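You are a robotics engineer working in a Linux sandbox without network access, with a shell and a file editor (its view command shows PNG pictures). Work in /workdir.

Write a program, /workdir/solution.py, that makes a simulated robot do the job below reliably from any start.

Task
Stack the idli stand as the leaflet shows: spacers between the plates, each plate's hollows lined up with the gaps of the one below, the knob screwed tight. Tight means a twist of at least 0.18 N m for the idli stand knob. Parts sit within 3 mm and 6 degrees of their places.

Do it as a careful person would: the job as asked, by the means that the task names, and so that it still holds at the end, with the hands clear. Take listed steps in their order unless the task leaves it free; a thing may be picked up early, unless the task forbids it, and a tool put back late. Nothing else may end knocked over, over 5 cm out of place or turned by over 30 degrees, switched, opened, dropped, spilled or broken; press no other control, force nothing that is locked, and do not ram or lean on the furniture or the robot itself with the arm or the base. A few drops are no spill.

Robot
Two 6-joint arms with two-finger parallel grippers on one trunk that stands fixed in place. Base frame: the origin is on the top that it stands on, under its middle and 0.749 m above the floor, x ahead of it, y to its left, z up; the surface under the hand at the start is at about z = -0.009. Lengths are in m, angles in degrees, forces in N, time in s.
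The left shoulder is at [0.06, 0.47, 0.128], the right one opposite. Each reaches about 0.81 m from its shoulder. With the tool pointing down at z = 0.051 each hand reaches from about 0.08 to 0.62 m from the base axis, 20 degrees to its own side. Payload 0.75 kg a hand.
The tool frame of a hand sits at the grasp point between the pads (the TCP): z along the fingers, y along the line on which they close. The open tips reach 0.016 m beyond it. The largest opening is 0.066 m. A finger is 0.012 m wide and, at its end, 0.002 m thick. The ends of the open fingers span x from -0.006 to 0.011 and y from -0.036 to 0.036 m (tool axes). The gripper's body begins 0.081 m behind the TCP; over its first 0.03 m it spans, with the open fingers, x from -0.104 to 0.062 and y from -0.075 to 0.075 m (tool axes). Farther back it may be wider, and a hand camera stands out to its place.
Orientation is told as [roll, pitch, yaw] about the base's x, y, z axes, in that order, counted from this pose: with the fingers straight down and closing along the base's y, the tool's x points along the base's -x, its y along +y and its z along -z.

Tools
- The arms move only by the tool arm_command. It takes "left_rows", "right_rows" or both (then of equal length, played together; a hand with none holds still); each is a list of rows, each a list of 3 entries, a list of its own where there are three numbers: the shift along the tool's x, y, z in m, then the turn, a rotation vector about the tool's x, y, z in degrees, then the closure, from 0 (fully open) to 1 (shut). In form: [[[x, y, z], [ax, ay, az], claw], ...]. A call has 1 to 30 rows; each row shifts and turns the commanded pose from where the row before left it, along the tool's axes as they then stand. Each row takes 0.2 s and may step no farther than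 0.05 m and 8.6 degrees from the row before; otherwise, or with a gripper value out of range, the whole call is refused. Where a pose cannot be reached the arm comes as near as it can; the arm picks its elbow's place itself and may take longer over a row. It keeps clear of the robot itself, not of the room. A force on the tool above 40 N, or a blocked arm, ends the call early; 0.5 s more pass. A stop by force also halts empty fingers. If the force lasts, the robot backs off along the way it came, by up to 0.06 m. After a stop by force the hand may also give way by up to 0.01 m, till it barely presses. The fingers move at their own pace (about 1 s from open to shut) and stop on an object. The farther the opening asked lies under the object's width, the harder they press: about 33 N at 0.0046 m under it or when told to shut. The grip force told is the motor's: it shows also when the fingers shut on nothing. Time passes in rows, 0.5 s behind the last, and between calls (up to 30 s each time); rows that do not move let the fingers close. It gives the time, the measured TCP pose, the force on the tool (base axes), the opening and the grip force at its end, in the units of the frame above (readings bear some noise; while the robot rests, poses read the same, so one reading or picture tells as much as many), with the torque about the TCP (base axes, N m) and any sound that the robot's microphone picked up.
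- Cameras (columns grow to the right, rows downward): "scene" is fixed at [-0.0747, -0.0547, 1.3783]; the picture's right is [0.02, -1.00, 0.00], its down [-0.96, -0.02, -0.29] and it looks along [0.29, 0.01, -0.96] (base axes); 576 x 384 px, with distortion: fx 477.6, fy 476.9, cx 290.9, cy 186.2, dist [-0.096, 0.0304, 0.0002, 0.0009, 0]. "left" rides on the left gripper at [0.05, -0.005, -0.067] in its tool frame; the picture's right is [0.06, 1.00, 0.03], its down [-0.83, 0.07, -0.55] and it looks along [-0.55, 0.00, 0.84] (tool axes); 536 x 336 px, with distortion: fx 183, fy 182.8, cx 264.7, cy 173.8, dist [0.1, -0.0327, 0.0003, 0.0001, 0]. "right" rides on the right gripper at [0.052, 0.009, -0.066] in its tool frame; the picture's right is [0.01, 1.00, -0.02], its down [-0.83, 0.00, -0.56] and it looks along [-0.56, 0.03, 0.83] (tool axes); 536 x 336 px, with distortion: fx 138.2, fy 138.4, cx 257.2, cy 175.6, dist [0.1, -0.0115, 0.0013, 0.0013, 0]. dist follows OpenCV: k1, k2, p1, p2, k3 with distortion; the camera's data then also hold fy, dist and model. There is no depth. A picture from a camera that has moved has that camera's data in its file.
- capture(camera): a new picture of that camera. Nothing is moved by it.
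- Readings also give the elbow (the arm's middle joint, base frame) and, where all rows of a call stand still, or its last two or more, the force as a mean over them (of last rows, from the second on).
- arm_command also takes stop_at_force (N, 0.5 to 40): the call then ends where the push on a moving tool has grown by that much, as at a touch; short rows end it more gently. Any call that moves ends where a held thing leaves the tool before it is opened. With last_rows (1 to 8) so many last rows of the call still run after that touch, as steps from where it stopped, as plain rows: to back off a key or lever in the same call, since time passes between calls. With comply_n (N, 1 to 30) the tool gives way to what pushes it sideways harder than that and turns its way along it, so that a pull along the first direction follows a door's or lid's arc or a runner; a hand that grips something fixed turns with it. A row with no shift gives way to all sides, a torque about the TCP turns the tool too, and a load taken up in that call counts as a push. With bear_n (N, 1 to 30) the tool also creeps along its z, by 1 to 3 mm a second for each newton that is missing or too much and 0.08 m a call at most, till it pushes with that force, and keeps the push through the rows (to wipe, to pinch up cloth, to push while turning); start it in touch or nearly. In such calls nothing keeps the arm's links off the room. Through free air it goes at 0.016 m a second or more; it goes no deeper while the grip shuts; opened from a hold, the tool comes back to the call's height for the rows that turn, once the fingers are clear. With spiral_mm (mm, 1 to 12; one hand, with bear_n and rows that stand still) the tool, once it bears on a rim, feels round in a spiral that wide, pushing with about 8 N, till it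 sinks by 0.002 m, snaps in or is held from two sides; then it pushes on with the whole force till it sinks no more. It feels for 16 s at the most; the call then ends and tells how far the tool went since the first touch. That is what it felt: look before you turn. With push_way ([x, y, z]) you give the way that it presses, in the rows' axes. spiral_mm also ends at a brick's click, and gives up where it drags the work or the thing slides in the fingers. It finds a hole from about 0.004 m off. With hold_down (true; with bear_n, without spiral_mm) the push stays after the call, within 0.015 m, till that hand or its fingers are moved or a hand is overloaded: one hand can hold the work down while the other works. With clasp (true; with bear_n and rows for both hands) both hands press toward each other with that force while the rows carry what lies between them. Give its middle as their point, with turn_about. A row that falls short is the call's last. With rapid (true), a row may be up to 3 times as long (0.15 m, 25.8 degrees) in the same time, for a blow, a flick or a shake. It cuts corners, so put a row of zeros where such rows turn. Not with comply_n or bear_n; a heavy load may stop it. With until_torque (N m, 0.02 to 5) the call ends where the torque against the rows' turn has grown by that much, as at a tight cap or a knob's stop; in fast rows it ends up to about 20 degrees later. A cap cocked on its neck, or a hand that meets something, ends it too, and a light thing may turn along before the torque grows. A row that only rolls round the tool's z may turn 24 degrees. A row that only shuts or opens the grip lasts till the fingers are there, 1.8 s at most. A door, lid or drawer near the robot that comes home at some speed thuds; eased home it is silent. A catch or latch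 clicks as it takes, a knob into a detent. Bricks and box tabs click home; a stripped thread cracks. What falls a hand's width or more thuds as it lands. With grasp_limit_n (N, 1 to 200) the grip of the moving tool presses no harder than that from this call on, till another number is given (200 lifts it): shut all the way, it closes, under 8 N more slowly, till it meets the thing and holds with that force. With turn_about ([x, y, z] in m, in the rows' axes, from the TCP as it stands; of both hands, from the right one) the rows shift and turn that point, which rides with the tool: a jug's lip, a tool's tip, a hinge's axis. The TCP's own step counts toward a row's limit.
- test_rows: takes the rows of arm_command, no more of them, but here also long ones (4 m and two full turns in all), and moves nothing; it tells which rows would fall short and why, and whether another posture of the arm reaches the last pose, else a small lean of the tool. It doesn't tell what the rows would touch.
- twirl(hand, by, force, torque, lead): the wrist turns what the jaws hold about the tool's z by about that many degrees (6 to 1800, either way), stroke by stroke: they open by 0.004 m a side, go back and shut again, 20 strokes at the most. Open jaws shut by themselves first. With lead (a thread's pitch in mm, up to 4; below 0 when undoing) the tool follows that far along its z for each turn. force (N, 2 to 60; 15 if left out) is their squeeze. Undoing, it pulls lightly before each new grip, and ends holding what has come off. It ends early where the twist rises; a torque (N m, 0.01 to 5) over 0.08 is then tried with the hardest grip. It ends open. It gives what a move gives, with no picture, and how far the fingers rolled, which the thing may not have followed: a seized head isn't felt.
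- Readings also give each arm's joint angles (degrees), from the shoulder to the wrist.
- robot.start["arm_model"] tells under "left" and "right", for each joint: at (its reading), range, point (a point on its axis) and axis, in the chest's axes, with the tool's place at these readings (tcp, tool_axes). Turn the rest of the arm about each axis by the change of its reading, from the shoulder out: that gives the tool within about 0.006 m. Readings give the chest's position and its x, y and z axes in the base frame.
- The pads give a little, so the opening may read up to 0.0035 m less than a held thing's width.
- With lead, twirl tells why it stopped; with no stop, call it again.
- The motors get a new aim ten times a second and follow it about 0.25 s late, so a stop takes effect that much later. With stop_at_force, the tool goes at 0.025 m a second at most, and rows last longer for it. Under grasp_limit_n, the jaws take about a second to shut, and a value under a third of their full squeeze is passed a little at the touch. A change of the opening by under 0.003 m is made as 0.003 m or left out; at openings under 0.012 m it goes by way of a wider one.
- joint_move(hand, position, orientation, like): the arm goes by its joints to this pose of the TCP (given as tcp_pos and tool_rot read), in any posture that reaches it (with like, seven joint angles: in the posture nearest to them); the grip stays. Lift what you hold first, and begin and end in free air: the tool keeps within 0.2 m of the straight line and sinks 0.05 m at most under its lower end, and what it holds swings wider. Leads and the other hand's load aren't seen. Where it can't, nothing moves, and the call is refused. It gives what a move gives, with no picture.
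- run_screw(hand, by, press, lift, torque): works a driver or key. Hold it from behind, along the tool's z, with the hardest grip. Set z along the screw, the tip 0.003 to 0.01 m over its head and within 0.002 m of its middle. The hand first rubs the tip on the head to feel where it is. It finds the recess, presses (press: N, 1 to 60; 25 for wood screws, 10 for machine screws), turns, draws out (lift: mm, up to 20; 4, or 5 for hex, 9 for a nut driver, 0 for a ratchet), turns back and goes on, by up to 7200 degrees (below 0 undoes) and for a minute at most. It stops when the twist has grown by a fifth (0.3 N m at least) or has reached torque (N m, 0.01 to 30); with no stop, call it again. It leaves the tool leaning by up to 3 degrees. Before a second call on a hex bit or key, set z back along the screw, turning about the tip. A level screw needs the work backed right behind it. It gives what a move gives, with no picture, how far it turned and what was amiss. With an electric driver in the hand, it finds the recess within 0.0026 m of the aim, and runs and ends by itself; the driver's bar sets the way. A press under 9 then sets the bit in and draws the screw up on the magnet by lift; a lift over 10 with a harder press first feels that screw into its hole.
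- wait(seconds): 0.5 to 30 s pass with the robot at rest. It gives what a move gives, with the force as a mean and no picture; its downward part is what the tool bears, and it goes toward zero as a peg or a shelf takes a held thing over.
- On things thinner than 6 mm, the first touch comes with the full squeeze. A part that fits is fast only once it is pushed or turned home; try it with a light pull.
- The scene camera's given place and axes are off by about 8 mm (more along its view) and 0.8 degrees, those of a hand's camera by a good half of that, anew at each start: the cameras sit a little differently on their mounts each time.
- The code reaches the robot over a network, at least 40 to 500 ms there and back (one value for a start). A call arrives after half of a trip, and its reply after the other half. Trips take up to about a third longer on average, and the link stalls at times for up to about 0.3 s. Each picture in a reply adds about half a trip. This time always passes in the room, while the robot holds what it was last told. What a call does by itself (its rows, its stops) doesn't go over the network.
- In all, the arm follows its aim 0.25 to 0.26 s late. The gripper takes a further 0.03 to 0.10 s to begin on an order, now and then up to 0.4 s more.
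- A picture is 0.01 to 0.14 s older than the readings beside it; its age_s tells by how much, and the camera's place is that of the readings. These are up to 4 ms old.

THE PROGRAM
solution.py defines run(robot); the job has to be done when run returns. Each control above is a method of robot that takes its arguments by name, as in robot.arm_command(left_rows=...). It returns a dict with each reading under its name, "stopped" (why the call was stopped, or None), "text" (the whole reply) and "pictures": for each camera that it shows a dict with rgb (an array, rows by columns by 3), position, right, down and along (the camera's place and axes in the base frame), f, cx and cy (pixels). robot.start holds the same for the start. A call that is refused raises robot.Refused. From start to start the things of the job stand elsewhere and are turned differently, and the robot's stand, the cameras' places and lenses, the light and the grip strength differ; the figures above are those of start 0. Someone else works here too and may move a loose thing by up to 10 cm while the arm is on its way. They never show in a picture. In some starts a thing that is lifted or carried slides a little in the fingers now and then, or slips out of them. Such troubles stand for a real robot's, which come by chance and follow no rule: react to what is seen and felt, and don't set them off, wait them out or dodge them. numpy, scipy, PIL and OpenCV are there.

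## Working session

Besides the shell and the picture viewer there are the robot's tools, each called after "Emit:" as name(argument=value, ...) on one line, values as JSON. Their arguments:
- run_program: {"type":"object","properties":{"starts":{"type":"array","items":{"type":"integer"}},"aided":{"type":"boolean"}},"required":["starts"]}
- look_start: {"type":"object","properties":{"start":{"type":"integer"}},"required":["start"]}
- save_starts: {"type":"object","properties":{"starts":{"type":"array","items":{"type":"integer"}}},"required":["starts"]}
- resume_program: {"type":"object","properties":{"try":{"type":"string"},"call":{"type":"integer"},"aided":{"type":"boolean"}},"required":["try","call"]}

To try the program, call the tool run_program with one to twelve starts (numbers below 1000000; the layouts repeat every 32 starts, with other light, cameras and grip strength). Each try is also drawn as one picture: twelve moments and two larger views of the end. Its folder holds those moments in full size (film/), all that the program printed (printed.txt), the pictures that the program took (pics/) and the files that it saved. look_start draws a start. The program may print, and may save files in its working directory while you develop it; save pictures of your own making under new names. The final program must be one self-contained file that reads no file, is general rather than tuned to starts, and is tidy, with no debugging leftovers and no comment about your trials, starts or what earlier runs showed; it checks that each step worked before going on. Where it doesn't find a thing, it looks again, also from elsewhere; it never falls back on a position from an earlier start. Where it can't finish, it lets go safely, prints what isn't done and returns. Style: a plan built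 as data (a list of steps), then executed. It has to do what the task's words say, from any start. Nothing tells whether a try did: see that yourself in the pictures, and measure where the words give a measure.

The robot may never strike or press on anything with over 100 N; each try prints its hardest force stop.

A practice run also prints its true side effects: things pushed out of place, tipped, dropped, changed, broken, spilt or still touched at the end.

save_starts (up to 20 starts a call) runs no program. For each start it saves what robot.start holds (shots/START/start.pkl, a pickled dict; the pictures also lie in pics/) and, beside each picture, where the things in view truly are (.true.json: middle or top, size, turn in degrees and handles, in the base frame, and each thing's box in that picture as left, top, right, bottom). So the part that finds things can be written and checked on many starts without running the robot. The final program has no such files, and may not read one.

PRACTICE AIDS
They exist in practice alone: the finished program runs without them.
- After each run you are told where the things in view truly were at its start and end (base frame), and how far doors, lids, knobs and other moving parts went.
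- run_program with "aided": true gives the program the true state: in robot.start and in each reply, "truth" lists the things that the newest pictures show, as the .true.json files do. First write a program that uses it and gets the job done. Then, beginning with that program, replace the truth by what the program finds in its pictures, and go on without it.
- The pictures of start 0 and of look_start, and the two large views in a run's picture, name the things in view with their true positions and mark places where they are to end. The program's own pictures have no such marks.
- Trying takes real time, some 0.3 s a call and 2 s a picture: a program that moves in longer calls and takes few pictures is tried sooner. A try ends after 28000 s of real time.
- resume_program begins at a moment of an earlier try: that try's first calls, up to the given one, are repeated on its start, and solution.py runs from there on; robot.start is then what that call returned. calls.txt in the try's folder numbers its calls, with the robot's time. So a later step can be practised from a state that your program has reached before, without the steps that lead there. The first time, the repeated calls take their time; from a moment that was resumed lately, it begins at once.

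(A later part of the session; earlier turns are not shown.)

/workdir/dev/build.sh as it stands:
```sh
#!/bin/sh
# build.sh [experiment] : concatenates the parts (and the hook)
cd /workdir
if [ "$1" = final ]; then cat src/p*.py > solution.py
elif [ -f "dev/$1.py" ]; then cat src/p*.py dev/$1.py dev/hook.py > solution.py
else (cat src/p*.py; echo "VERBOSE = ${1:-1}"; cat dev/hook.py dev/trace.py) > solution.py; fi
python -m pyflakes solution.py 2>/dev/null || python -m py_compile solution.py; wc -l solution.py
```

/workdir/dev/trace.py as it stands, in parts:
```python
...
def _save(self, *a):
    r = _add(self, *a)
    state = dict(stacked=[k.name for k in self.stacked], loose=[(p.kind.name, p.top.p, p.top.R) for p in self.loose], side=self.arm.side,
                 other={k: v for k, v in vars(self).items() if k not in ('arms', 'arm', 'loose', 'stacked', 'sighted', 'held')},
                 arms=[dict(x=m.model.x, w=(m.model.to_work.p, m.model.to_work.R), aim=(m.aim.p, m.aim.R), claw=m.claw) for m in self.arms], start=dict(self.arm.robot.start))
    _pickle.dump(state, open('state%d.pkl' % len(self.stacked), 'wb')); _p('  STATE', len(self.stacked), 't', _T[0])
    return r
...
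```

```bash
cd /workdir && cat src/p1_geom.py src/p5_arm.py
```

```text
"""Stack the idli stand: plates and spacers onto the rod, then the knob, screwed tight.

Each hand first calibrates its camera on its own fingers and its joints on the plates.
Parts are then taken by a leaning hand, so that the rod can pass beside the gripper's
body, and are led all the way down the rod. Every step is checked in a picture.
"""
import itertools
from dataclasses import dataclass, replace

import cv2
import numpy as np
from scipy import ndimage
from scipy.optimize import least_squares

# Shapes of the parts at scale 1 (m). The scale itself is measured in each run.
PLATE_R, PLATE_H, SHEET_H, RIM_H = 0.0811, 0.0243, 0.0129, 0.0148
HOLLOW_R, HOLLOW_OUT, HOLLOW_H = 0.03, 0.0473, 0.0131
HUB_R, SPACER_R, SPACER_H = 0.0107, 0.0109, 0.0132
BORE_R, MOUTH_R, MOUTH_DEPTH = 0.00425, 0.0053, 0.0015
KNOB_R, KNOB_H, KNOB_HEAD_H, BOSS_R = 0.0154, 0.025, 0.012, 0.0107
KNOB_LEAD_IN, PITCH = 0.0075, 0.00115
FOOT_R, FOOT_EDGE_H, SEAT_H = 0.0573, 0.009, 0.029
ROD_R, ROD_H, THREAD_R, THREAD_H = 0.0034, 0.179, 0.0039, 0.022

# The gripper (m): its opening, and where the fingertips are along the tool's z and x.
FULL_OPENING, TIP, PAD_X = 0.066, 0.016, 0.003

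JOINT_STIFFNESS = 265, 227  # of shoulder and elbow (N m per rad)

TRAVEL = 0.25  # height over the board (m) at which a hand and its load clear the rod
LET_GO = 0.002  # height over its seat (m) at which a part is let go
TOUCH = 6.5  # downward push (N) that the joints' friction alone does not explain
PRESS, TWIST = 18, 0.24  # push that keeps the stand from spinning (N), twist given to the knob (N m)

UP = np.array([0.0, 0.0, 1.0])
DEG = np.pi / 180
LEAN = 30 * DEG


class Trouble(Exception):
    """A step did not work out."""


# ---------------------------------------------------------------- geometry

def rot(vector):
    return cv2.Rodrigues(np.asarray(vector, float))[0]


def rotvec(matrix):
    v = np.array([matrix[2, 1] - matrix[1, 2], matrix[0, 2] - matrix[2, 0], matrix[1, 0] - matrix[0, 1]]) / 2
    sine = np.linalg.norm(v)
    return v * np.arctan2(sine, (np.trace(matrix) - 1) / 2) / max(sine, 1e-12)


def rot_y(a):
    c, s = np.cos(a), np.sin(a)
    return np.array([[c, 0, s], [0, 1, 0], [-s, 0, c]])


def rot_z(a):
    c, s = np.cos(a), np.sin(a)
    return np.array([[c, -s, 0], [s, c, 0], [0, 0, 1]])


def wrap(a, period=2 * np.pi):
    return (a + period / 2) % period - period / 2


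def unit(v):
    return v / np.maximum(np.linalg.norm(v, axis=-1, keepdims=True), 1e-12)


def gap(a, b):
    """Level distance between two places."""
    return float(np.hypot(a[0] - b[0], a[1] - b[1]))


def ring(n, radius=1.0, height=0.0):
    a = np.arange(n) * 2 * np.pi / n
    return np.c_[radius * np.cos(a), radius * np.sin(a), np.full(n, height)]


@dataclass
class Pose:
    p: np.ndarray
    R: np.ndarray

    def __matmul__(self, other):
        return Pose(self.p + self.R @ other.p, self.R @ other.R)

    def __call__(self, points):
        return np.asarray(points) @ self.R.T + self.p

    def inverse(self):
        return Pose(-self.R.T @ self.p, self.R.T)

    def shifted(self, by):
        return Pose(self.p + by, self.R)

    def nudged(self, x):
        """Shifted by x[:3] and turned about its own origin by x[3:6]."""
        return Pose(self.p + x[:3], rot(x[3:6]) @ self.R)

    @property
    def yaw(self):
        return np.arctan2(self.R[1, 0] - self.R[0, 1], self.R[0, 0] + self.R[1, 1])

    @property
    def tilt(self):
        return np.arccos(np.clip(self.R[2, 2], -1, 1))


def upright(xy, z, yaw=0.0):
    return Pose(np.array([xy[0], xy[1], z]), rot_z(yaw))


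def tool_pose(xy, z, heading, lean):
    """Fingers down, then swung by `lean` toward the direction `heading`."""
    return Pose(np.array([xy[0], xy[1], z]), rot_z(heading) @ rot_y(np.pi - lean))


def soften(residuals, width):
    """Residuals whose squares grow only slowly beyond `width`."""
    return np.sign(residuals) * width * np.sqrt(np.log1p((residuals / width) ** 2))


def solve(residuals, start, spread, mean=0.0):
    """Least squares under a Gaussian prior; gives the values and their covariance."""
    spread = np.asarray(spread, float)
    result = least_squares(lambda z: np.r_[residuals(mean + (z - 1) * spread), z - 1],
                           (start - mean) / spread + 1, method='lm', diff_step=1e-5, xtol=1e-5, ftol=1e-5)
    covariance = np.linalg.inv(result.jac.T @ result.jac) * np.outer(spread, spread)
    return mean + (result.x - 1) * spread, covariance


class Chain:
    """Kinematics of one arm: waist, shoulder, elbow and a roll-pitch-roll wrist."""

    def __init__(self, model, chest):
        shoulder, elbow, wrist = np.array(model['point'])[[1, 3, 5]]
        self.shoulder = shoulder + chest
        self.upper = np.linalg.norm(elbow - shoulder)
        self.fore = np.linalg.norm(wrist - elbow)
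        self.hand = np.linalg.norm(model['tcp'] - wrist)
        outward = np.cross(model['axis'][1], UP)
        self.crook = np.arctan2((elbow - shoulder) @ outward, (elbow - shoulder)[2]) - model['at'][1] * DEG
        self.low, self.high = np.array(model['range'])[[0, 1, 3, 4, 5, 6]].T * DEG

    def links(self, q):
        """The elbow's and the wrist's frames and the tool's pose."""
        waist = rot_z(q[0])
        elbow = Pose(self.shoulder + self.upper * (waist @ rot_y(q[1] + self.crook))[:, 2],
                     waist @ rot_y(q[1] + q[2]))
        wrist = Pose(elbow.p + self.fore * elbow.R[:, 2], elbow.R @ rot_z(q[3]))
        R = wrist.R @ rot_y(q[4]) @ rot_z(q[5])
        return elbow, wrist, Pose(wrist.p + self.hand * R[:, 2], R)

    def forward(self, q):
        return self.links(q)[2]

    def inverse(self, pose):
        """Joints for a pose; beyond reach the elbow comes out straight."""
        w = pose.p - self.hand * pose.R[:, 2] - self.shoulder
        bend = np.arccos(np.clip((w @ w - self.upper ** 2 - self.fore ** 2) / (2 * self.upper * self.fore), -1, 1))
        rise = np.arctan2(self.fore * np.sin(bend), self.upper + self.fore * np.cos(bend))
        q = [np.arctan2(w[1], w[0]), np.arctan2(np.hypot(w[0], w[1]), w[2]) - rise - self.crook, bend + self.crook]
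        M = (rot_z(q[0]) @ rot_y(q[1] + q[2])).T @ pose.R
        return np.array(q + [np.arctan2(M[1, 2], M[0, 2]), np.arccos(np.clip(M[2, 2], -1, 1)),
                             np.arctan2(M[2, 1], -M[2, 0])])

    def ease(self, q):
        """Angle left to the joints' ends, to a straight elbow and to a straight wrist."""
        return min((q - self.low).min(), (self.high - q).min(), q[2] - self.crook - 20 * DEG, q[4] - 12 * DEG)

    def levers(self, q):
        """Lever arms of the hand's weight about the six joints."""
        elbow, wrist, tool = self.links(q)
        mass = tool([-0.024, 0.0, -0.09])
        joints = ((self.shoulder, elbow.R[:, 1]), (elbow.p, elbow.R[:, 1]),
                  (wrist.p, wrist.R[:, 2]), (wrist.p, wrist.R[:, 1]))
        return np.array([0] + [a[1] * (mass[0] - p[0]) - a[0] * (mass[1] - p[1]) for p, a in joints] + [0])


# ---------------------------------------------------------------- arms

def box(*sides):
    return np.array(list(itertools.product(*(np.linspace(*side) for side in sides))))


GRIPPER_BODY = np.vstack([box((-0.042, 0.045, 5), (-0.078, 0.078, 9), (-0.083, -0.135, 3)),
                          box((-0.105, -0.06, 3), (-0.025, 0.025, 3), (-0.1, -0.14, 2))])


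def read_pose(reply, side):
    roll, pitch, yaw = np.array(reply[side + '_tool_rot']) * DEG
    return Pose(np.array(reply[side + '_tcp_pos'], float), rot_z(yaw) @ rot_y(pitch) @ rot([roll, 0, 0]) @ rot_y(np.pi))


class Arm:
    """Moves one arm, with all poses given as they truly are."""

    def __init__(self, robot, side):
        start, picture = robot.start, robot.start['pictures'][side]
        self.robot, self.side = robot, side
        self.chain = Chain(start['arm_model'][side], np.array(start['chest position']))
        self.aim = read_pose(start, side)
        self.model = Model(self.chain, self.aim.inverse() @ camera_pose(picture))
        self.top_edge = unit(np.array([0, -picture['cy'], picture['f']]))
        self.claw = 0.0
        self.note(start)

    shoulder = property(lambda self: self.model.to_work(self.chain.shoulder))
    pose = property(lambda self: self.model.tool(self.q))
    wish = property(lambda self: self.model.tool(self.chain.inverse(self.aim)))

    def note(self, reply):
        self.q = self.chain.inverse(read_pose(reply, self.side))
        self.opening = reply[self.side + '_opening']
        self.push, self.twist = reply[self.side + '_wrist_force'][2], reply[self.side + '_ft_torque'][2]

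    def look(self):
        return View(self.robot.capture(camera=self.side)['pictures'][self.side], self.model, self.opening)

    def holds(self, kind):
        return self.claw == 1 and abs(self.opening - 2 * kind.neck * self.model.scale) < 0.0045

    def bearing(self, place):
        return np.arctan2(place[1] - self.shoulder[1], place[0] - self.shoulder[0])

    def ease(self, pose):
        return self.chain.ease(self.model.joints(pose))

    def above(self, pose):
        """The pose raised to the height for travel, and drawn in as far as the reach needs."""
        high, outward = Pose(np.r_[pose.p[:2], max(pose.p[2], TRAVEL)], pose.R), rot_z(self.bearing(pose.p))[:, 0]
        drawn_in = (high.shifted(-by * outward) for by in np.arange(0, 0.1, 0.01))
        return next((other for other in drawn_in if self.ease(other) > 5 * DEG), high)

    def viewpoint(self, point, z, heading, least_lean=0.0):
        """A pose at height z from which `point` shows between the fingertips and the picture's edge."""
        mount, poses = self.model.mount(), []
        for lean in np.arange(least_lean, 55 * DEG, 5 * DEG):
            tool = tool_pose((0, 0), z, heading, lean)
            gaze = tool.R @ ((mount.R @ self.top_edge + unit([PAD_X, 0, TIP] - mount.p)) * [1, 0, 1])
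            eye = tool(mount.p)
            poses.append(tool.shifted(point - eye - gaze * (point[2] - eye[2]) / gaze[2]))
        return max(poses, key=lambda pose: min(self.ease(pose), 10 * DEG))

    def balls(self, pose, opening):
        """Middles and radii of balls that enclose the hand and the forearm with a margin."""
        share = np.linspace(0, 1, 5)[:, None, None]
        fingers = np.vstack(both_fingers((share * FINGER_HULL[:-2] + (1 - share) * FINGER_HULL[2:]).reshape(-1, 3), opening))
        camera = self.model.mount().p + box((0, 0, 1), (0, 0, 1), (0, -0.03, 3))
        elbow, wrist, _ = self.chain.links(self.model.joints(pose))
        limb = self.model.stand(self.model.x)(np.linspace(elbow.p, wrist.p, 8))
        groups = [(pose(fingers), 0.002 + 0.05 * (TIP - fingers[:, 2])), (pose(GRIPPER_BODY), 0.008), (pose(camera), 0.018),
                  (pose(box((0, 0, 1), (0, 0, 1), (-0.14, -0.17, 2))), 0.045), (limb, 0.045)]
        return np.vstack([p for p, _ in groups]), np.concatenate([np.broadcast_to(r, len(p)) for p, r in groups])

    def rows(self, aims):
        steps = [last.inverse() @ aim for last, aim in zip([self.aim] + aims, aims)]
        return {self.side + '_rows': [[step.p.tolist(), (rotvec(step.R) / DEG).tolist(), self.claw] for step in steps]}

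    def reaches(self, pose):
        """Whether the robot agrees that the hand gets there, with some room toward its own shoulder."""
        beyond = pose.shifted(-0.007 * (UP + rot_z(self.bearing(pose.p))[:, 0]))
        path = self.line(self.above(self.wish), self.above(pose), 0.1)[-28:] + [beyond]
        reply = self.robot.test_rows(**self.rows([self.chain.forward(self.model.joints(other)) for other in path]))
        return 'fall short' not in reply['text']

    def send(self, aims):
        for first in range(0, len(aims), 30):
            reply = self.robot.arm_command(**self.rows(aims[first:first + 30]))
            self.aim = aims[first:first + 30][-1]
            self.note(reply)
            if reply['stopped'] or 'out of reach' in reply['text']:
                self.aim = read_pose(reply, self.side)
                raise Trouble(reply['stopped'] or 'the %s hand cannot get there' % self.side)

    def settle(self):
        """Have the robot aim where the hand is, whatever has become of earlier rows."""
        reply = self.robot.wait(seconds=0.5)
        reply = self.robot.joint_move(hand=self.side, position=reply[self.side + '_tcp_pos'],
                                      orientation=reply[self.side + '_tool_rot'], like=reply[self.side + '_joint angles'])
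        self.aim = read_pose(reply, self.side)
        self.note(reply)

    def open(self, width):
        self.claw = float(np.clip(1 - width / FULL_OPENING, 0, 1))
        self.send([self.aim])

    def line(self, a, b, step):
        """Poses from a to b on which the wrist moves straight and the hand turns evenly."""
        back = np.array([0, 0, -self.chain.hand])
        turn = rotvec(a.R.T @ b.R)
        n = int(max(np.linalg.norm(b.p - a.p) / step, np.linalg.norm(turn) / (8.1 * DEG))) + 1
        frames = [Pose(a(back) + s * (b(back) - a(back)), a.R @ rot(s * turn)) for s in np.arange(1, n + 1) / n]
        return [Pose(frame(-back), frame.R) for frame in frames]

    def go(self, *poses, step=0.025, press=0.0):
        """Go through the poses; `press` (N) winds up shoulder and elbow so that the hand pushes straight down."""
        path = [self.wish]
        for pose in poses:
            q = self.model.joints(pose)
            levers = [gap(self.chain.forward(q).p, joint) for joint in (self.chain.shoulder, self.chain.links(q)[0].p)]
            q[1:3] += press * np.array(levers) / JOINT_STIFFNESS
            path += self.line(path[-1], self.model.tool(q) if press else pose, step)
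        self.send([self.chain.forward(self.model.joints(pose)) for pose in path[1:]])

    def travel(self, pose):
        self.go(self.above(self.wish), self.above(pose), pose)

    def feed(self, stations, point, tolerance, tries=4):
        """Go from station to station, aiming off by as much as the soft joints trail."""
        lead, miss = self.wish(point) - self.pose(point), np.zeros(3)
        for k, station in enumerate(stations + stations[-1:] * tries):
            if k >= len(stations) and (np.linalg.norm(miss / tolerance) < 1 or self.push > TOUCH):
                break
            lead = np.clip(lead + miss * [1, 1, 0.5], -0.012, 0.012)
            self.go(station.shifted(lead), step=0.006)
            miss = station(point) - self.pose(point)

    def lower(self, pose, point, step):
        """Go straight down to the pose, or till something is in the way; gives the height that is left."""
        while True:
            lead, left = self.wish(point) - self.pose(point), self.pose(point)[2] - pose(point)[2]
            if left < 0.0005 or self.push > TOUCH or lead[2] < -0.016:
                return left
            self.go(pose.shifted(np.r_[np.clip(lead[:2], -0.005, 0.005), lead[2] + left - np.clip(left, 0.001, step)]), step=0.006)
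```

```bash
cd /workdir && cat src/p2_view.py src/p4_parts.py
```

```text
# ---------------------------------------------------------------- pictures

# One finger in tool axes, counted from its pad: the outline that the hand camera
# sees near the tip, and corners that enclose all of it.
FINGER_OUTLINE = np.array([[12.6, 18.0, -20], [5.1, 3.3, 16], [5.1, 0.5, 16], [-4.7, 0.5, 16], [-24.2, 5.8, -40]]) / 1000
FINGER_HULL = np.array([[x * side, y, z] for side in (-1, 1) for x, y, z in (
    (5.5, 0, 16), (5.5, 3.5, 16), (18, 3, -20), (15, 18, -20), (31, 6, -56), (31, 30, -56), (24, 6, -85), (24, 30, -85))]) / 1000


def both_fingers(points, opening):
    return [(points + [PAD_X, opening / 2, 0]) * [1, side, 1] for side in (-1, 1)]


def sample(image, uv, outside=None):
    mode = dict(mode='nearest') if outside is None else dict(mode='constant', cval=outside)
    return ndimage.map_coordinates(image, [uv[..., 1], uv[..., 0]], order=1, **mode)


def camera_pose(picture):
    u, _, vt = np.linalg.svd(np.array([picture['right'], picture['down'], picture['along']], float).T)
    return Pose(np.array(picture['position'], float), u @ vt)


@dataclass
class Edges:
    """Edge points found in a picture for some of a model's points."""
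    index: np.ndarray
    uv: np.ndarray
    normal: np.ndarray

    def only(self, wanted):
        keep = wanted[self.index]
        return Edges(self.index[keep], self.uv[keep], self.normal[keep])

    def misses(self, uv):
        return ((uv[self.index] - self.uv) * self.normal).sum(1)


class View:
    """A hand camera's picture with the joints at which it was taken."""

    def __init__(self, picture, model, opening):
        self.model, self.opening = model, opening
        self.rgb = np.asarray(picture['rgb'], np.float32)
        self.focal = np.array([picture['f'], picture.get('fy', picture['f'])])
        self.centre = np.array([picture['cx'], picture['cy']])
        self.dist = np.array(picture.get('dist', np.zeros(5)), float)
        r = np.linspace(0, 3, 61)
        self.widest = r[np.argmax(r * self.bulge(r * r))] - 0.05
        self.q = model.chain.inverse(camera_pose(picture) @ model.told_mount.inverse())
        red, green, blue = self.rgb.transpose(2, 0, 1)
        self.grey = (red + green) / 2
        self.bright = self.rgb.max(2)
        self.steel = self.rgb.min(2)
        self.blue = (blue - red) / (blue + red + 20)
        cast = np.median(self.blue[self.steel >= np.percentile(self.steel, 94)])
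        self.tint = np.minimum(np.abs(self.blue - np.clip(cast, -0.13, 0.13)) / 0.3, 1)
        self.place()

    def place(self):
        """Work out where the camera was, and what the fingers hide, from the calibration."""
        self.tool = self.model.tool(self.q)
        self.pose = self.tool @ self.model.mount()
        self.clear = np.pad(np.ones(np.subtract(self.grey.shape, 6), np.float32), 3)
        for corners in both_fingers(FINGER_HULL, self.opening):
            self.hide(self.tool(corners))

    def hide(self, corners):
        """Leave out what lies behind the convex body with these corners."""
        share = np.linspace(0, 1, 12)[:, None, None, None]
        uv = self.project((share * corners[:, None] + (1 - share) * corners).reshape(-1, 3))
        hull = cv2.convexHull(uv.astype(np.int32))
        cv2.fillConvexPoly(self.clear, hull, 0)
        cv2.polylines(self.clear, [hull], True, 0, 4)

    def bulge(self, r2):
        return 1 + r2 * (self.dist[0] + r2 * (self.dist[1] + r2 * self.dist[4]))

    def pixels(self, c):
        """Pixels of points given in the camera's axes."""
        xy = c[..., :2] / np.maximum(c[..., 2], np.hypot(c[..., 0], c[..., 1]) / self.widest + 1e-9)[..., None]
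        x, y = xy[..., 0], xy[..., 1]
        r2, (p1, p2) = x * x + y * y, self.dist[2:4]
        skew = np.stack([2 * p1 * x * y + p2 * (r2 + 2 * x * x), p1 * (r2 + 2 * y * y) + 2 * p2 * x * y], -1)
        return (xy * self.bulge(r2)[..., None] + skew) * self.focal + self.centre

    def project(self, points):
        return self.pixels((points - self.pose.p) @ self.pose.R)

    def shows(self, points):
        c = (points - self.pose.p) @ self.pose.R
        ahead = c[..., 2] * self.widest > np.hypot(c[..., 0], c[..., 1])
        return ahead & (sample(self.clear, self.pixels(c), 0) > 0.9)

    def flatten(self, pose, half, step):
        """A grid on the xy plane of `pose`: its points, their pixels, and which are in sight."""
        nx, ny = np.round(np.broadcast_to(half, 2) / step).astype(int)
        points = pose(np.mgrid[-nx:nx + 1, -ny:ny + 1, 0:1][..., 0].transpose(1, 2, 0) * step)
        return points, self.project(points), self.shows(points)


def find_edges(image, uv, normal, reach, least, either_way=False):
    """Where `image` falls most steeply along each normal, within `reach` pixels."""
    steps = np.arange(-reach - 1, reach + 1.01, 0.2)
    lines = uv[:, None] + normal[:, None] * steps[:, None]
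    fall = -5 * ndimage.gaussian_filter1d(sample(image, lines), 3, axis=1, order=1, mode='nearest')
    if either_way:
        fall = np.abs(fall)
    rows, best = np.arange(len(uv)), fall[:, 5:-5].argmax(1) + 5
    found = lines[rows, best]
    good = (fall[rows, best] > least) & (best > 5) & (best < len(steps) - 6)
    good &= ((found > 2) & (found < np.array(image.shape[::-1]) - 3)).all(1)
    return Edges(rows, found, normal).only(good)


def loop_edges(image, uv, reach, least, either_way=False):
    """Edges of a patch, given by pixels round it, that is brighter than what lies beyond."""
    along = np.roll(uv, -1, 0) - np.roll(uv, 1, 0)
    return find_edges(image, uv, unit(np.c_[-along[:, 1], along[:, 0]]), reach, least, either_way)


def around(image, radius, n=8):
    """The image as seen `radius` cells away in n directions."""
    size = image.shape[::-1]
    return np.array([cv2.warpAffine(image, np.array([[1, 0, -y], [0, 1, -x]]), size, borderMode=cv2.BORDER_REPLICATE)
                     for x, y, _ in ring(n, radius)])


def blur(image, sigma):
    return cv2.GaussianBlur(image, (0, 0), sigma)


def peaks(score, least, spacing):
    """Cells where the score has a local top, best first."""
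    cells = np.argwhere((score > least) & (score == ndimage.maximum_filter(score, spacing)))
    return cells[np.argsort(-score[tuple(cells.T)])]


def finger_outline(opening):
    """Points on both fingers' outlines, and a neighbour of each along the outline."""
    points, neighbours = [], []
    for side, corners in zip((1, -1), both_fingers(FINGER_OUTLINE, opening)):
        for a, b, n in ((0, 1, 20), (2, 3, 6), (3, 4, 20)):
            share = np.linspace(0, 1, n + 2)[1:-1, None]
            points.append(corners[a] + share * (corners[b] - corners[a]))
            neighbours.append(points[-1] + 0.01 * side * (corners[b] - corners[a]))
    return np.vstack(points), np.vstack(neighbours)


def fit_mount(views, told):
    """How the camera truly sits on the hand, from the fingers' outlines in its pictures."""
    outlines = [finger_outline(view.opening) for view in views]

    def drawn(x):
        to_camera = told.nudged(x).inverse()
        for view, (points, neighbours) in zip(views, outlines):
            uv = view.pixels(to_camera(points))
            along = unit(view.pixels(to_camera(neighbours)) - uv)
            yield view, uv, np.c_[-along[:, 1], along[:, 0]]

    shifts = np.mgrid[-16:17:2, -16:17:2, -16:17:2].reshape(3, -1).T / 1000
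    score = -20 * (shifts ** 2).sum(1)
    for (view, _, inward), (points, _) in zip(drawn(np.zeros(6)), outlines):
        uv = view.pixels((points - told.p - shifts[:, None]) @ told.R)
        light = np.log(np.clip(blur(view.bright, 1.2), 20, 130))
        score += np.clip(sample(light, uv - 3 * inward) - sample(light, uv + 3 * inward), -0.5, 0.5).mean(1)
    x = np.r_[shifts[score.argmax()], 0, 0, 0]
    for reach in (6, 4, 2, 2):
        found = [find_edges(view.bright, uv, inward, reach, 5) for view, uv, inward in drawn(x)]

        def misses(x):
            return np.concatenate([edges.misses(uv) for edges, (_, uv, _) in zip(found, drawn(x))])

        x, covariance = solve(lambda x: soften(misses(x), reach / 5) / 0.8, x, [0.005] * 3 + [0.007] * 3)
    if (np.abs(misses(x)) < 0.8).sum() < 0.5 * sum(len(points) for points, _ in outlines):
        raise Trouble('the fingers do not show clearly in the hand camera')
    return x, covariance


# ---------------------------------------------------------------- parts from close by

@dataclass(eq=False)
class Outline:
    """A closed line on a part, and the picture channel in which it shows as an edge."""
    points: callable
    channel: callable
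    noise: float
    either_way: bool = False
    gripped: bool = False


def bore_outline(seen, scale):
    """What shows of a bore's dark inside behind its chamfered mouth."""
    eye, deep = seen.inverse().p, ring(24, BORE_R, -MOUTH_DEPTH) * scale
    flat = deep + (eye - deep) * deep[0, 2] / (deep[0, 2] - eye[2])
    return seen(flat * np.minimum(1, MOUTH_R * scale / np.linalg.norm(flat, axis=1, keepdims=True)))


def knob_outline(seen, scale):
    """The head's upper edge on the far side; on the near side its lower edge, or the boss's if that shows."""
    eye, points = seen.inverse().p, ring(48, KNOB_R, -0.001)
    toward = unit(eye * [1, 1, 0])
    near = points @ toward
    points[near > 0.003, 2] = -KNOB_HEAD_H
    boss = np.sqrt(np.maximum(BOSS_R ** 2 - KNOB_R ** 2 + near ** 2, 0))
    shows = (near > 0) & (boss > 0) & ((near - boss) * eye[2] < (KNOB_H - KNOB_HEAD_H) * (eye @ toward - KNOB_R))
    points[shows] += (boss - near)[shows, None] * toward + (KNOB_HEAD_H - KNOB_H) * UP
    return seen(points * scale)


def fixed(points):
    return lambda seen, scale: seen(points * scale)


BORE = Outline(bore_outline, lambda view: -60 * np.log(view.bright + 30), 0.7, gripped=True)
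HUB = Outline(fixed(ring(36, HUB_R)), lambda view: view.steel, 0.5, gripped=True)
RING = Outline(fixed(ring(36, SPACER_R)), lambda view: view.steel, 0.5, gripped=True)
HEAD = Outline(knob_outline, lambda view: -view.bright - 40 * view.tint, 1.5)
RIM = Outline(fixed(ring(72, PLATE_R, RIM_H - PLATE_H)), lambda view: view.steel, 1.5)
HOLLOWS = [Outline(fixed(ring(36, HOLLOW_R) + middle), lambda view: view.grey, 1.5, either_way=True)
           for middle in ring(8, HOLLOW_OUT, HOLLOW_H - PLATE_H)[1::2]]


def fit_outlines(view, outlines, guess, spread, start=None):
    """The pose near `guess` in which the outlines lie on edges, and the share of each that does."""
    to_camera, scale = view.pose.inverse(), view.model.scale
    images = [outline.channel(view) for outline in outlines]
    x = np.zeros(6) if start is None else np.r_[start.p - guess.p, rotvec(start.R @ guess.R.T)]

    def drawn(x):
        return [outline.points(to_camera @ guess.nudged(x), scale) for outline in outlines]

    def misses(x):
        return [edges.misses(view.pixels(points)) / outline.noise for outline, edges, points in zip(outlines, found, drawn(x))]

    for reach in (4, 2.5, 1.5, 1.5):
        found = [loop_edges(image, view.pixels(points), max(1.6, reach * outline.noise), 4, outline.either_way)
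                 .only(view.shows(view.pose(points)) | outline.gripped) for outline, image, points in zip(outlines, images, drawn(x))]
        x, _ = solve(lambda x: soften(np.concatenate(misses(x)), reach / 2), x, spread)
    shown = [(view.shows(view.pose(points)) | outline.gripped).sum() for outline, points in zip(outlines, drawn(x))]
    return guess.nudged(x), np.array([(np.abs(m) < 1).sum() for m in misses(x)]) / np.maximum(shown, 12)


def find_patch(view, channel, radius, guess, half):
    """`guess` shifted onto the round patch within `half` of it that stands out most in `channel`."""
    step = radius / 8
    points, uv, _ = view.flatten(guess, half + radius + 0.005, step)
    light = sample(channel(view), uv)
    score = blur(light, 3) - np.sort(around(blur(light, 1), (radius + 0.004) / step, 12), 0)[4:10].mean(0)
    score[np.linalg.norm(points - guess.p, axis=2) > half] = -np.inf
    return Pose(points[np.unravel_index(score.argmax(), score.shape)], guess.R)


def plate_turn(view, top):
    """The turn of `top` about its axis that brings the hollows' outlines onto the picture's edges."""
    relief = blur(np.hypot(*np.gradient(blur(view.grey, 0.7))), 1.2)
    relief = relief / (relief + 4) - blur(relief / (relief + 4), 6)
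    to_camera = view.pose.inverse()

    def match(turn):
        points = np.vstack([outline.points(to_camera @ top @ turn, view.model.scale) for outline in HOLLOWS])
        return (sample(relief, view.pixels(points)) * view.shows(view.pose(points))).sum()

    return max((upright((0, 0), 0, angle * DEG) for angle in range(-45, 45)), key=match)


def fit_part(view, outlines, guess, spread, start=None):
    """The pose of the middle of a part's top; None if the picture does not bear it out."""
    pose, shares = fit_outlines(view, outlines, guess, spread, start)
    if RIM in outlines:
        turn = plate_turn(view, pose)
        pose, shares = fit_outlines(view, outlines + HOLLOWS, guess @ turn, spread, pose @ turn)
    return pose if shares.mean() > 0.4 else None


@dataclass(eq=False)
class Kind:
    """A kind of part: its size, how it is gripped and how it is recognised."""
    name: str
    count: int
    radius: float
    height: float
    neck: float  # radius where the fingers take it
    depth: float  # how far under its top the pads' middle lies
    patch: float  # radius of the first outline
    outlines: list

    def hold(self, lean=LEAN):
        """The pose of its top in the tool's axes, when it is gripped by a hand that leans so."""
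        R = tool_pose((0, 0), 0, 0, lean).R.T
        return Pose(np.array([PAD_X * lean / LEAN, 0, TIP - 0.005]) + self.depth * R[:, 2], R)

    def grasp(self, top, heading, lean=LEAN):
        return upright(top, top[2], heading) @ self.hold(lean).inverse()

    @property
    def opening(self):
        return 2 * self.neck + 0.016

    def locate(self, view, guess, half, spread):
        start = find_patch(view, self.outlines[0].channel, self.patch, guess, half)
        return fit_part(view, self.outlines, guess, spread, start)


PLATE = Kind('plate', 4, PLATE_R, PLATE_H, HUB_R, 0.0018, BORE_R, [BORE, HUB, RIM])
SPACER = Kind('spacer', 3, SPACER_R, SPACER_H, SPACER_R, 0.0035, BORE_R, [BORE, RING])
KNOB = Kind('knob', 1, KNOB_R, KNOB_H, KNOB_R, 0.007, KNOB_R, [HEAD])


@dataclass(eq=False)
class Part:
    kind: Kind
    top: Pose


def find_rod(views, near, heights, half, step=0.0002):
    """Where both sides of an upright rod show as edges in all views, and how clearly they do."""
    scale = views[0].model.scale
    radii = np.where(heights > (ROD_H - THREAD_H) * scale, THREAD_R, ROD_R) * scale
    places = np.mgrid[-half:half:step, -half:half:step].reshape(2, -1).T + near
    offsets = np.arange(-2 * half, 2 * half, step)
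    scores = []
    for view in views:
        rays, ahead = places - view.pose.p[:2], near - view.pose.p[:2]
        across = unit(np.array([-ahead[1], ahead[0], 0]))
        both = 1
        for side in (-1, 1):
            points = np.r_[near, 0] + (offsets[:, None] + side * radii)[..., None] * across + heights[:, None] * UP
            uv = view.project(points)
            per_cell = np.linalg.norm(uv[-1] - uv[0], axis=1).mean() / len(uv)
            colour = np.log(np.stack([sample(channel, uv) for channel in view.rgb.transpose(2, 0, 1)], -1) + 30)
            slope = np.linalg.norm(ndimage.gaussian_filter(colour, (0.6 / per_cell, 2.5, 0), (1, 0, 0)), axis=2) / per_cell
            both = both * slope / (slope + 0.08) * view.shows(points)
        scores.append(np.interp(rays @ across[:2] * (ahead @ ahead) / (rays @ ahead), offsets, np.sqrt(both).mean(1)))
    best = np.sum(scores, 0).argmax()
    return places[best], np.min(scores, 0)[best]


# ---------------------------------------------------------------- the board from above

CELL = 0.002


def flat_views(views, channel, height, margin):
    """Each view's channel laid on one level grid, with how much each of its cells counts."""
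    eyes = np.array([view.pose.p[:2] for view in views])
    plane = upright((eyes.min(0) + eyes.max(0)) / 2, height)
    half = np.ptp(eyes, axis=0) / 2 + 1.2 * max(view.pose.p[2] for view in views)
    for view in views:
        points, uv, seen = view.flatten(plane, half, CELL)
        seen = ndimage.distance_transform_edt(seen) * CELL > margin
        nearness = (0.3 / np.linalg.norm(points - view.pose.p, axis=2)) ** 4
        yield points, blur(sample(channel(view), uv), 0.6), seen * nearness


def find_discs(views, channel, radius, height):
    """Scores and places of level discs that stand out in `channel`, best first."""
    total = weights = 0
    for points, light, weight in flat_views(views, channel, height, radius):
        contrast = sum(around(light, (radius - band) / CELL, 12) - around(light, (radius + band + 0.001) / CELL, 12)
                       for band in (0.002, 0.003 + radius / 10)) / 2
        total = total + weight * np.sort(np.clip(contrast, 0, 1), 0)[1:7].mean(0)
        weights = weights + weight
    score = blur(total / (weights + 0.1), 0.8)
    return [(score[i, j], points[i, j]) for i, j in peaks(score, 0.2, int(2 * radius / CELL))]


def find_board(views):
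    """The blue board's turn, and how far ahead its near and far edges lie."""
    grids, blues, weights = map(np.array, zip(*flat_views(views, lambda view: view.blue, 0.0, 0.006)))
    slopes = (np.array(np.gradient(blues, axis=(1, 2))) * weights).sum(1) / (weights.sum(0) + 0.3)
    strong = np.linalg.norm(slopes, axis=0) > 0.02
    places, slopes = grids[0][strong], slopes[:, strong]

    def profile(yaw):
        ahead = rot_z(yaw)[:, 0]
        return ndimage.gaussian_filter1d(np.histogram(places @ ahead, 2000, (-1, 1), weights=ahead[:2] @ slopes)[0], 1.5)

    yaw = max(np.arange(-45, 45, 0.2) * DEG, key=lambda yaw: np.ptp(profile(yaw)))
    return yaw, np.array([profile(yaw).argmax(), profile(yaw).argmin()]) / 1000 - 1


def find_parts(views):
    """Loose parts that the views show, each with a score that is higher the surer it is."""
    scale, found = views[0].model.scale, []
    for view in views:
        for seen in find_plates(view, upright(view.tool.p, SHEET_H * scale), 0.25, scale):
            top = upright(seen.pose.p, PLATE_H * scale, seen.pose.yaw)
            found.append((2 - np.sqrt(np.trace(seen.covariance)), Part(PLATE, top)))
    for kind, channel in ((SPACER, lambda view: np.log(view.steel + 15) / 2 - 0.7 * view.tint),
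                          (KNOB, lambda view: -0.6 * np.log(view.bright + 15) - 0.85 * view.tint)):
        for score, place in find_discs(views, channel, kind.radius * scale, min(kind.height, 0.018) * scale):
            found.append((score, Part(kind, upright(place, kind.height * scale))))
    return [(score, part) for score, part in found if score > 0.33]
```

```bash
cd /workdir && cat src/p3_plate.py; cat dev/hook.py; sed -i "s/'sighted', 'held')/'sighted', 'held', 'screw')/" dev/trace.py && sh dev/build.sh 1
```

```text
# ---------------------------------------------------------------- plates

# A plate's frame sits in the middle of its sheet; its x and y run through the gaps.
STEAM_HOLES = np.vstack([np.array([[59.8, 0, 0], [69, 7.9, 0], [69, -7.9, 0]]) @ rot_z(k * np.pi / 2).T for k in range(4)]) / 1000
LIP = ring(72, PLATE_R, RIM_H - SHEET_H)


@dataclass
class PlateSighting:
    """What one picture shows of one plate."""
    view: View
    holes: np.ndarray
    hole_uv: np.ndarray
    rim: Edges
    pose: Pose = None
    covariance: np.ndarray = None

    def misses(self, seen, scale):
        """Pixel errors of the holes and of the rim for a plate posed `seen` in the camera's axes."""
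        holes = self.view.pixels(seen(STEAM_HOLES[self.holes] * scale)) - self.hole_uv
        return holes, self.rim.misses(self.view.pixels(seen(LIP * scale)))

    def residuals(self, seen, scale, width=0.5):
        holes, rim = self.misses(seen, scale)
        return np.r_[soften(holes.ravel(), width) / 0.25, soften(rim, width) / 0.8]


def dark_spots(view, pose, half, step=0.001):
    """Places on the xy plane of `pose` that look like steam holes."""
    points, uv, seen = view.flatten(pose, half, step)
    light = np.log(sample(view.grey, uv) + 15)
    fine = blur(light, 0.001 / step)
    depth = around(fine, 0.0052 / step).min(0) - fine
    bowl = blur(light, 0.003 / step) - blur(light, 0.0015 / step)
    seen = ndimage.minimum_filter(seen, int(0.006 / step), mode='constant')
    cells = peaks(bowl, 0.01, 5)
    cells = cells[(seen & (depth > 0.09))[tuple(cells.T)]][:150]
    spots = []
    for i, j in cells:
        offset = [(a - c) / (2 * (a - 2 * b + c) - 1e-9) for a, b, c in (bowl[i - 1:i + 2, j], bowl[i, j - 1:j + 2])]
        spots.append(points[i, j] + pose.R[:, :2] @ offset * step)
    return np.array(spots).reshape(-1, 3)


def plate_guesses(spots, pose, scale, tolerance=0.005):
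    """Plate poses on the xy plane of `pose` that explain many of the spots, best first."""
    flat = pose.inverse()(spots) @ [1, 1j, 0]
    pattern = STEAM_HOLES @ [scale, 1j * scale, 0]
    apart = np.abs(flat[:, None] - flat)
    guesses = []
    for a, b in np.argwhere(np.abs(apart - abs(pattern[1] - pattern[2])) < 0.004):
        turn = (flat[a] - flat[b]) / apart[a, b] / 1j
        middle = (flat[a] + flat[b]) / 2
        if np.abs(flat - (middle + turn * (pattern[0] - pattern[1].real))).min() > 0.004:
            continue
        turns = turn * np.exp(1j * DEG * np.arange(-14, 15, 2))
        centres = middle - turns * pattern[1].real
        misses = np.abs((centres[:, None] + turns[:, None] * pattern)[..., None] - flat).min(2)
        votes = (1 / (1 + (misses / tolerance) ** 4)).sum(1)
        best = votes.argmax()
        guesses.append((votes[best], centres[best], turns[best]))
    kept = []
    for votes, centre, turn in sorted(guesses, key=lambda guess: -guess[0]):
        if votes > 3.8 and all(abs(centre - other) > 0.03 for other, _ in kept):
            kept.append((centre, turn))
    return [pose @ upright([centre.real, centre.imag], 0, np.angle(turn)) for centre, turn in kept]


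def fit_plate(view, guess, scale, slack=1.0):
    """Fit a plate near `guess`; None if the picture does not bear it out."""
    x = np.zeros(6)
    spread = [0.02, 0.02, 0.004 * slack, 0.02 * slack, 0.02 * slack, 0.2]
    to_camera = view.pose.inverse()
    per_metre = view.focal[0] / np.linalg.norm(guess.p - view.pose.p)
    for tolerance in (0.007, 0.004, 0.0025):
        pose = guess.nudged(x)
        spots = dark_spots(view, pose, 0.085)
        if len(spots) < 3:
            return None
        apart = np.linalg.norm(pose(STEAM_HOLES * scale)[:, None] - spots, axis=2)
        holes = np.flatnonzero(apart.min(1) < tolerance)
        edge = pose(LIP * scale)
        rim = loop_edges(view.steel, view.project(edge), max(2.0, tolerance * per_metre), 8).only(view.shows(edge))
        sighting = PlateSighting(view, holes, view.project(spots[apart.argmin(1)[holes]]), rim)
        width = max(0.5, tolerance * per_metre / 8)
        x, sighting.covariance = solve(lambda x: sighting.residuals(to_camera @ guess.nudged(x), scale, width), x, spread)
    sighting.pose = guess.nudged(x)
    hole_misses, rim_misses = sighting.misses(to_camera @ sighting.pose, scale)
    good_holes, good_rim = (np.linalg.norm(hole_misses, axis=1) < 1.5).sum(), (np.abs(rim_misses) < 1.2).sum()
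    return sighting if good_holes >= 4 and good_rim >= 12 and good_holes + good_rim / 6 >= 8 else None


def find_plates(view, plane, half, scale, slack=1.0):
    """All plates that lie about on the xy plane of `plane`, within `half` of its origin."""
    found = []
    for guess in plate_guesses(dark_spots(view, plane, half), plane, scale)[:6]:
        if all(gap(guess.p, other.pose.p) > 0.08 for other in found):
            sighting = fit_plate(view, guess, scale, slack)
            if sighting:
                found.append(sighting)
    return found


class Model:
    """Where one arm's tool and camera truly are, learnt from the plates it has seen.

    Its numbers: joint offsets (0:6), give of the joints under the hand's weight (6:12),
    tilt of the stand (12:14), the camera's mount (14:20), the board's height and the parts' scale.
    """
    SPREAD = np.array([1e-5, 0.02, 0.02, 0.04, 0.04, 0.04] + [1e-5, 0.02, 0.02, 0.05, 0.05, 1e-5] + [0.012] * 2
                      + [0.05] * 6 + [0.01, 0.03])
    MEAN = np.array([0.0] * 9 + [-0.03, -0.03] + [0.0] * 9 + [0.008, 1.0])

    def __init__(self, chain, told_mount):
        self.chain, self.told_mount = chain, told_mount
        self.forget()

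    scale = property(lambda self: self.x[21])

    def forget(self):
        self.x = self.MEAN.copy()
        self.set_mount(np.zeros(6), np.eye(6) * 0.006 ** 2)
        self.tracks = []
        self.to_work = upright((0, 0), 0.0)

    def set_mount(self, mount, covariance):
        self.x[14:20] = self.finger_mount = mount
        self.finger_weight = np.linalg.inv(np.linalg.cholesky(covariance + np.diag([0.0003] * 3 + [0.001] * 3) ** 2))

    def stand(self, x):
        R = rot([x[12], x[13], 0.0])
        return self.to_work @ Pose(self.chain.shoulder - R @ self.chain.shoulder - x[20] * UP, R)

    def mount(self, x=None):
        return self.told_mount.nudged((self.x if x is None else x)[14:20])

    def tool(self, q, x=None):
        x = self.x if x is None else x
        return self.stand(x) @ self.chain.forward(q + x[:6] + x[6:12] * self.chain.levers(q))

    def joints(self, pose):
        q = self.chain.inverse(self.stand(self.x).inverse() @ pose) - self.x[:6]
        return q - self.x[6:12] * self.chain.levers(q)

    def learn(self, view, tolerance):
        """Take in the plates that the view shows on the board, and fit the model anew."""
        view.place()
        slack = 4 if sum(len(track['seen']) for track in self.tracks) < 3 else 2
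        sightings = find_plates(view, upright(view.tool.p, SHEET_H * self.scale), 0.25, self.scale, slack)
        if not sightings:
            return
        for sighting in sightings:
            pose = sighting.pose
            for track in self.tracks:
                x, y, yaw = track['place']
                if gap(pose.p, (x, y)) < tolerance and abs(wrap(pose.yaw - yaw, np.pi / 2)) < 8 * DEG:
                    track['seen'].append((sighting, np.round((pose.yaw - yaw) / (np.pi / 2)) * np.pi / 2))
                    break
            else:
                self.tracks.append(dict(place=np.r_[pose.p[:2], pose.yaw], seen=[(sighting, 0.0)]))
        n = len(self.x)
        places = np.concatenate([track['place'] for track in self.tracks])

        def residuals(z):
            mount, to_camera = self.mount(z), {}
            out = [self.finger_weight @ (z[14:20] - self.finger_mount)]
            for track, place in zip(self.tracks, z[n:].reshape(-1, 3)):
                for sighting, quarter in track['seen']:
                    if sighting.view not in to_camera:
                        to_camera[sighting.view] = (self.tool(sighting.view.q, z) @ mount).inverse()
                    plate = upright(place, SHEET_H * z[21], place[2] + quarter)
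                    out.append(sighting.residuals(to_camera[sighting.view] @ plate, z[21], 1.0))
            return np.concatenate(out)

        z, _ = solve(residuals, np.r_[self.x, places], np.r_[self.SPREAD, np.full(len(places), 0.3)], np.r_[self.MEAN, places])
        self.x = z[:n]
        self.rms = np.sqrt(np.mean(residuals(z) ** 2))
        for track, place in zip(self.tracks, z[n:].reshape(-1, 3)):
            track['place'] = place




# ---- development hook
import pickle as _pickle, time as _time, traceback as _tb, sys as _sys
np.set_printoptions(precision=4, suppress=True, linewidth=220)
_LOG = []; _T = [0]; _OUT = open('trace.txt', 'w')
def _p(*a): print(*a, file=_OUT, flush=True)
_print = print
def print(*a, **k):
    _print(*a, **k)
    if 'file' not in k: _print('PRINT', *a, file=_OUT, flush=True)
_run = run
_note = Arm.note
def _by(n=4):
    f, o = _sys._getframe(2), []
    while f and len(o) < n:
        if not f.f_code.co_name.startswith('_'): o.append(f.f_code.co_name)
        f = f.f_back
    return '/'.join(o[::-1])
def _hlook(self):
    r = self.robot.capture(camera=self.side)
    _LOG.append(dict(kind='pic', side=self.side, pic=r['pictures'][self.side], truth=r.get('truth'), opening=self.opening, x=self.model.x.copy(), w=(self.model.to_work.p, self.model.to_work.R), t=_T[0], by=_by()))
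    _p('   [pic %d %s call %d]' % (sum(e['kind'] == 'pic' for e in _LOG) - 1, _by(1), len(_LOG) - 2))
    return View(r['pictures'][self.side], self.model, self.opening)
def _hnote(self, r):
    _note(self, r); _T[0] = r['t']
    _LOG.append(dict(kind='move', side=self.side, r={k: v for k, v in r.items() if k != 'pictures'}, aim=(self.aim.p, self.aim.R), x=self.model.x.copy(), by=_by(5)))
    _p('      m', self.side[0], _by(4)[:-5], r['t'], (self.pose.p * 1000).round(1), 'lead', ((self.wish.p - self.pose.p) * 1000).round(1), 'F', r[self.side + '_wrist_force'], 'M', self.twist, 'op', self.opening, r.get('stopped') or '', {k: v for k, v in r.items() if not k.startswith(('left_', 'right_', 'chest', 'left joints', 'right joints')) and k not in ('t', 'text', 'truth', 'pictures', 'stopped')} or '', 'OUT OF REACH' * ('out of reach' in r.get('text', '')))
Arm.look, Arm.note = _hlook, _hnote
def run(robot):
    try:
        _run(robot)
    except Exception:
        _p(_tb.format_exc()); _print(_tb.format_exc()[-150:])
    finally:
        _pickle.dump(dict(log=_LOG, start=dict(robot.start)), open('log.pkl', 'wb'))
1502 solution.py
```

Emit:
run_program(starts=[58], aided=true)

```text
start 58: the program ran to its end; ended at 893 s after 723 calls; force stops 0; side effects: none; picture: runs/024_start58/film.png
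truly, at the start (base frame, m): idli plate middle [0.348, 0.2, 0.023], turned 142.0 degrees; steel spacer middle [0.29, 0.102, 0.018], turned 23.0 degrees; idli plate middle [0.395, -0.243, 0.023], turned -101.0 degrees; steel spacer middle [0.273, 0.028, 0.018], turned 39.0 degrees; idli plate middle [0.418, 0.043, 0.023], turned 124.0 degrees; steel spacer middle [0.251, -0.18, 0.018], turned -85.0 degrees; idli plate middle [0.284, -0.375, 0.023], turned -14.0 degrees; idli stand knob middle [0.207, -0.246, 0.024], turned -165.0 degrees; idli stand foot middle [0.317, -0.091, 0.1], turned -97.0 degrees; blue work board middle [0.355, -0.096, 0.009], turned -97.0 degrees; idli stand leaflet middle [0.628, -0.128, 0.135], turned -97.0 degrees; steel liner middle [0.593, -0.471, 0.032], turned -97.0 degrees
truly, at the end (base frame, m): idli plate middle [0.316, -0.094, 0.164], turned -143.0 degrees; idli plate middle [0.316, -0.094, 0.089], turned -53.0 degrees; idli plate middle [0.316, -0.094, 0.052], turned 82.0 degrees; steel spacer middle [0.316, -0.094, 0.145], turned -56.0 degrees; idli plate middle [0.316, -0.094, 0.127], turned -8.0 degrees; idli stand knob middle [0.316, -0.093, 0.188], turned 61.0 degrees; green checked napkin middle [0.177, -0.683, 0.018], its own corners [[0.283, -0.721, 0.0], [0.274, -0.619, 0.0], [0.088, -0.664, 0.0], [0.181, -0.8, 0.003]], 29% lying open; steel liner middle [0.593, -0.471, 0.032], turned -97.0 degrees; red chapati box middle [0.533, -0.726, 0.03], turned -97.0 degrees
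stack plate 4: no arm can bring a plate to the rod
final yaw -1.7 1968 [0.2  0.25 0.3 ]
The stand is stacked and its knob is tight.
```

```bash
cd /workdir && grep -v "^      m" runs/024_start58/trace.txt | grep -v "^   \[pic" | grep -v "fit_outlines" | cut -c1-260 | tail -50
```

```text
  < sight_top_plate <[  0.6  -2.6 127.9] y1.1 t0.1> want z 127.7 TRUE sp[316 -94  71]8/0 pl[317 -94  89]-51/0 sp[317 -94 108]107/0 pl[317 -94  52]84/0 sp[317 -94 145]-53/0 pl[317 -94 127]-6/0 fo[317 -93 100]-97/0
  STATE 6 t 436.2
> pick (left plate<[ -0.4 292.9  24.1] y58.5 t0.0> score 1.8 askew -32 lean 30 reach 0.40) t 436.2
  < close_on [-0.5846 -0.      0.1333] plate
> put_down (left plate<[-65.6 180.   24.2] y0.0 t0.0> score 4.4 askew 24 lean 30 reach 0.43) t 469.8
! TROUBLE in add no arm can bring a plate to the rod
PRINT stack plate 4: no arm can bring a plate to the rod
> make_safe () t 490.4
> add (plate, 6) t 498.9
> take_stock () t 498.9
  < list_parts (plate<[-63.5 187.4  24.1] y98.1 t0.0>, knob<[ -89.3 -164.7   24.8] y0.0 t0.0>)
  < sight_top_plate <[  0.5  -2.8 127.6] y1.1 t0.2> want z 127.7 TRUE pl[317 -94  89]-51/0 sp[317 -94 108]107/0 pl[317 -94  52]84/0 sp[317 -94 145]-53/0 pl[317 -94 127]-6/0 fo[317 -93 100]-97/0
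  STATE 6 t 532.2
  < find_rod [ 0.1 -2.6] d[-0.4  0.2] 0.49
> pick (right plate<[-63.5 187.4  24.1] y98.1 t0.0> score 2.3 askew -48 lean 30 reach 0.61) t 537.2
  < close_on [-1.3162 -0.     -0.6121] plate
> thread (1.146, 2.357) t 552.5
  < sight_held [0.818  0.6932 8.4627] TRUE pl[316 -94 220]-141/1 pl[317 -94  89]-51/0 sp[317 -94 108]107/0 pl[317 -94  52]84/0 sp[317 -94 145]-53/0 pl[317 -94 127]-6/0 fo[317 -93 100]-97/0
> line_up () t 575.6
  < sight_top_plate <[  0.1  -3.1 165.3] y-42.3 t0.3> want z 165.0 TRUE pl[317 -94 164]-139/0 pl[317 -94  89]-51/0 sp[317 -94 108]107/0 pl[317 -94  52]84/0 sp[317 -94 145]-53/0 pl[317 -94 127]-6/0 fo[317 -93 100]-97/0
  STATE 7 t 577.7
> grip_uppermost (-0.7384) t 577.7
  < close_on [ 0.7265 -0.      1.0408] plate
  < sight_held [2.3253 0.7855 9.1003] TRUE pl[316 -96 172]-139/1 pl[316 -96  90]-50/1 sp[317 -96 109]107/1 pl[316 -95  53]84/1 sp[316 -96 146]-53/1 pl[316 -96 128]-6/1 fo[316 -95 101]-96/1
  < sight_top_plate <[ -0.1  -3.3 165.3] y-43.7 t0.2> want z 165.0 TRUE pl[317 -94 164]-140/0 pl[317 -94  89]-50/0 sp[317 -94 108]107/0 pl[317 -94  52]84/0 sp[317 -94 145]-53/0 pl[317 -94 127]-6/0 fo[317 -94 100]-96/0
  STATE 7 t 604.2
> add (knob, 7) t 604.2
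  < sight_top_plate <[ -0.4  -3.6 164.1] y-43.8 t0.2> want z 165.0 TRUE pl[317 -94 164]-140/0 pl[317 -94  89]-50/0 sp[317 -94 108]107/0 pl[317 -94  52]84/0 sp[317 -94 145]-53/0 pl[317 -94 127]-6/0 fo[317 -94 100]-96/0
  STATE 7 t 605.7
  < find_rod [-0.6 -3. ] d[-0.2  0.6] 0.69
> pick (right knob<[ -89.3 -164.7   24.8] y0.0 t0.0> score 3.8 askew -32 lean 30 reach 0.27) t 610.8
  < close_on [ 1.5306  0.     -0.451 ] knob
> thread (1.102, None) t 627.9
  < sight_held [-1.1969  0.5081  4.2798] TRUE pl[317 -94 164]-140/0 pl[317 -94  89]-50/0 sp[317 -94 108]107/0 pl[317 -94  52]84/0 sp[317 -94 145]-53/0 pl[317 -94 127]-6/0 kn[314 -95 235]-134/1 fo[317 -94 100]-96/0
  < sight_held [-1.4549  0.3544  4.5391] TRUE pl[317 -94 164]-140/0 pl[317 -94  89]-50/0 sp[317 -94 108]107/0 pl[317 -94  52]84/0 sp[317 -94 145]-53/0 pl[317 -94 127]-6/0 kn[313 -99 229]-134/1 fo[317 -94 100]-96/0
> tighten () t 660.1
  < sight_top_plate <[ -0.6  -3.1 164.9] y-43.8 t0.2> want z 165.0 TRUE pl[316 -94 164]-140/0 pl[316 -94  89]-50/0 sp[317 -94 108]107/0 pl[316 -94  52]84/0 sp[316 -94 145]-53/0 pl[316 -94 127]-6/0 kn[317 -94 195]-135/0 fo[317 -94 100]-96/0
  STATE 8 t 662.2
  < close_on [1.2698 0.     7.3305] knob
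  < close_on [ 0.5873 -0.      7.4018] knob
  < close_on [-0.4619 -0.      7.0592] knob
  < close_on [ 0.3204 -0.      3.1881] knob
  < close_on [-0.1527 -0.      3.4897] knob
  < close_on [-0.6132 -0.      2.2793] knob
  < close_on [-0.8079  0.     -0.5749] knob
  < close_on [-0.3288 -0.      0.9094] knob
  < sight_top_plate <[ -0.8  -3.  164.9] y43.3 t0.2> want z 165.0 TRUE pl[316 -94 164]-143/0 pl[316 -94  89]-53/0 sp[317 -94 108]104/0 pl[316 -94  52]82/0 sp[316 -94 145]-56/0 pl[316 -94 127]-8/0 kn[316 -93 188]61/0 fo[316 -93 100]-98/0
  STATE 8 t 888.8
PRINT final yaw -1.7 1968 [0.2  0.25 0.3 ]
PRINT The stand is stacked and its knob is tight.
```

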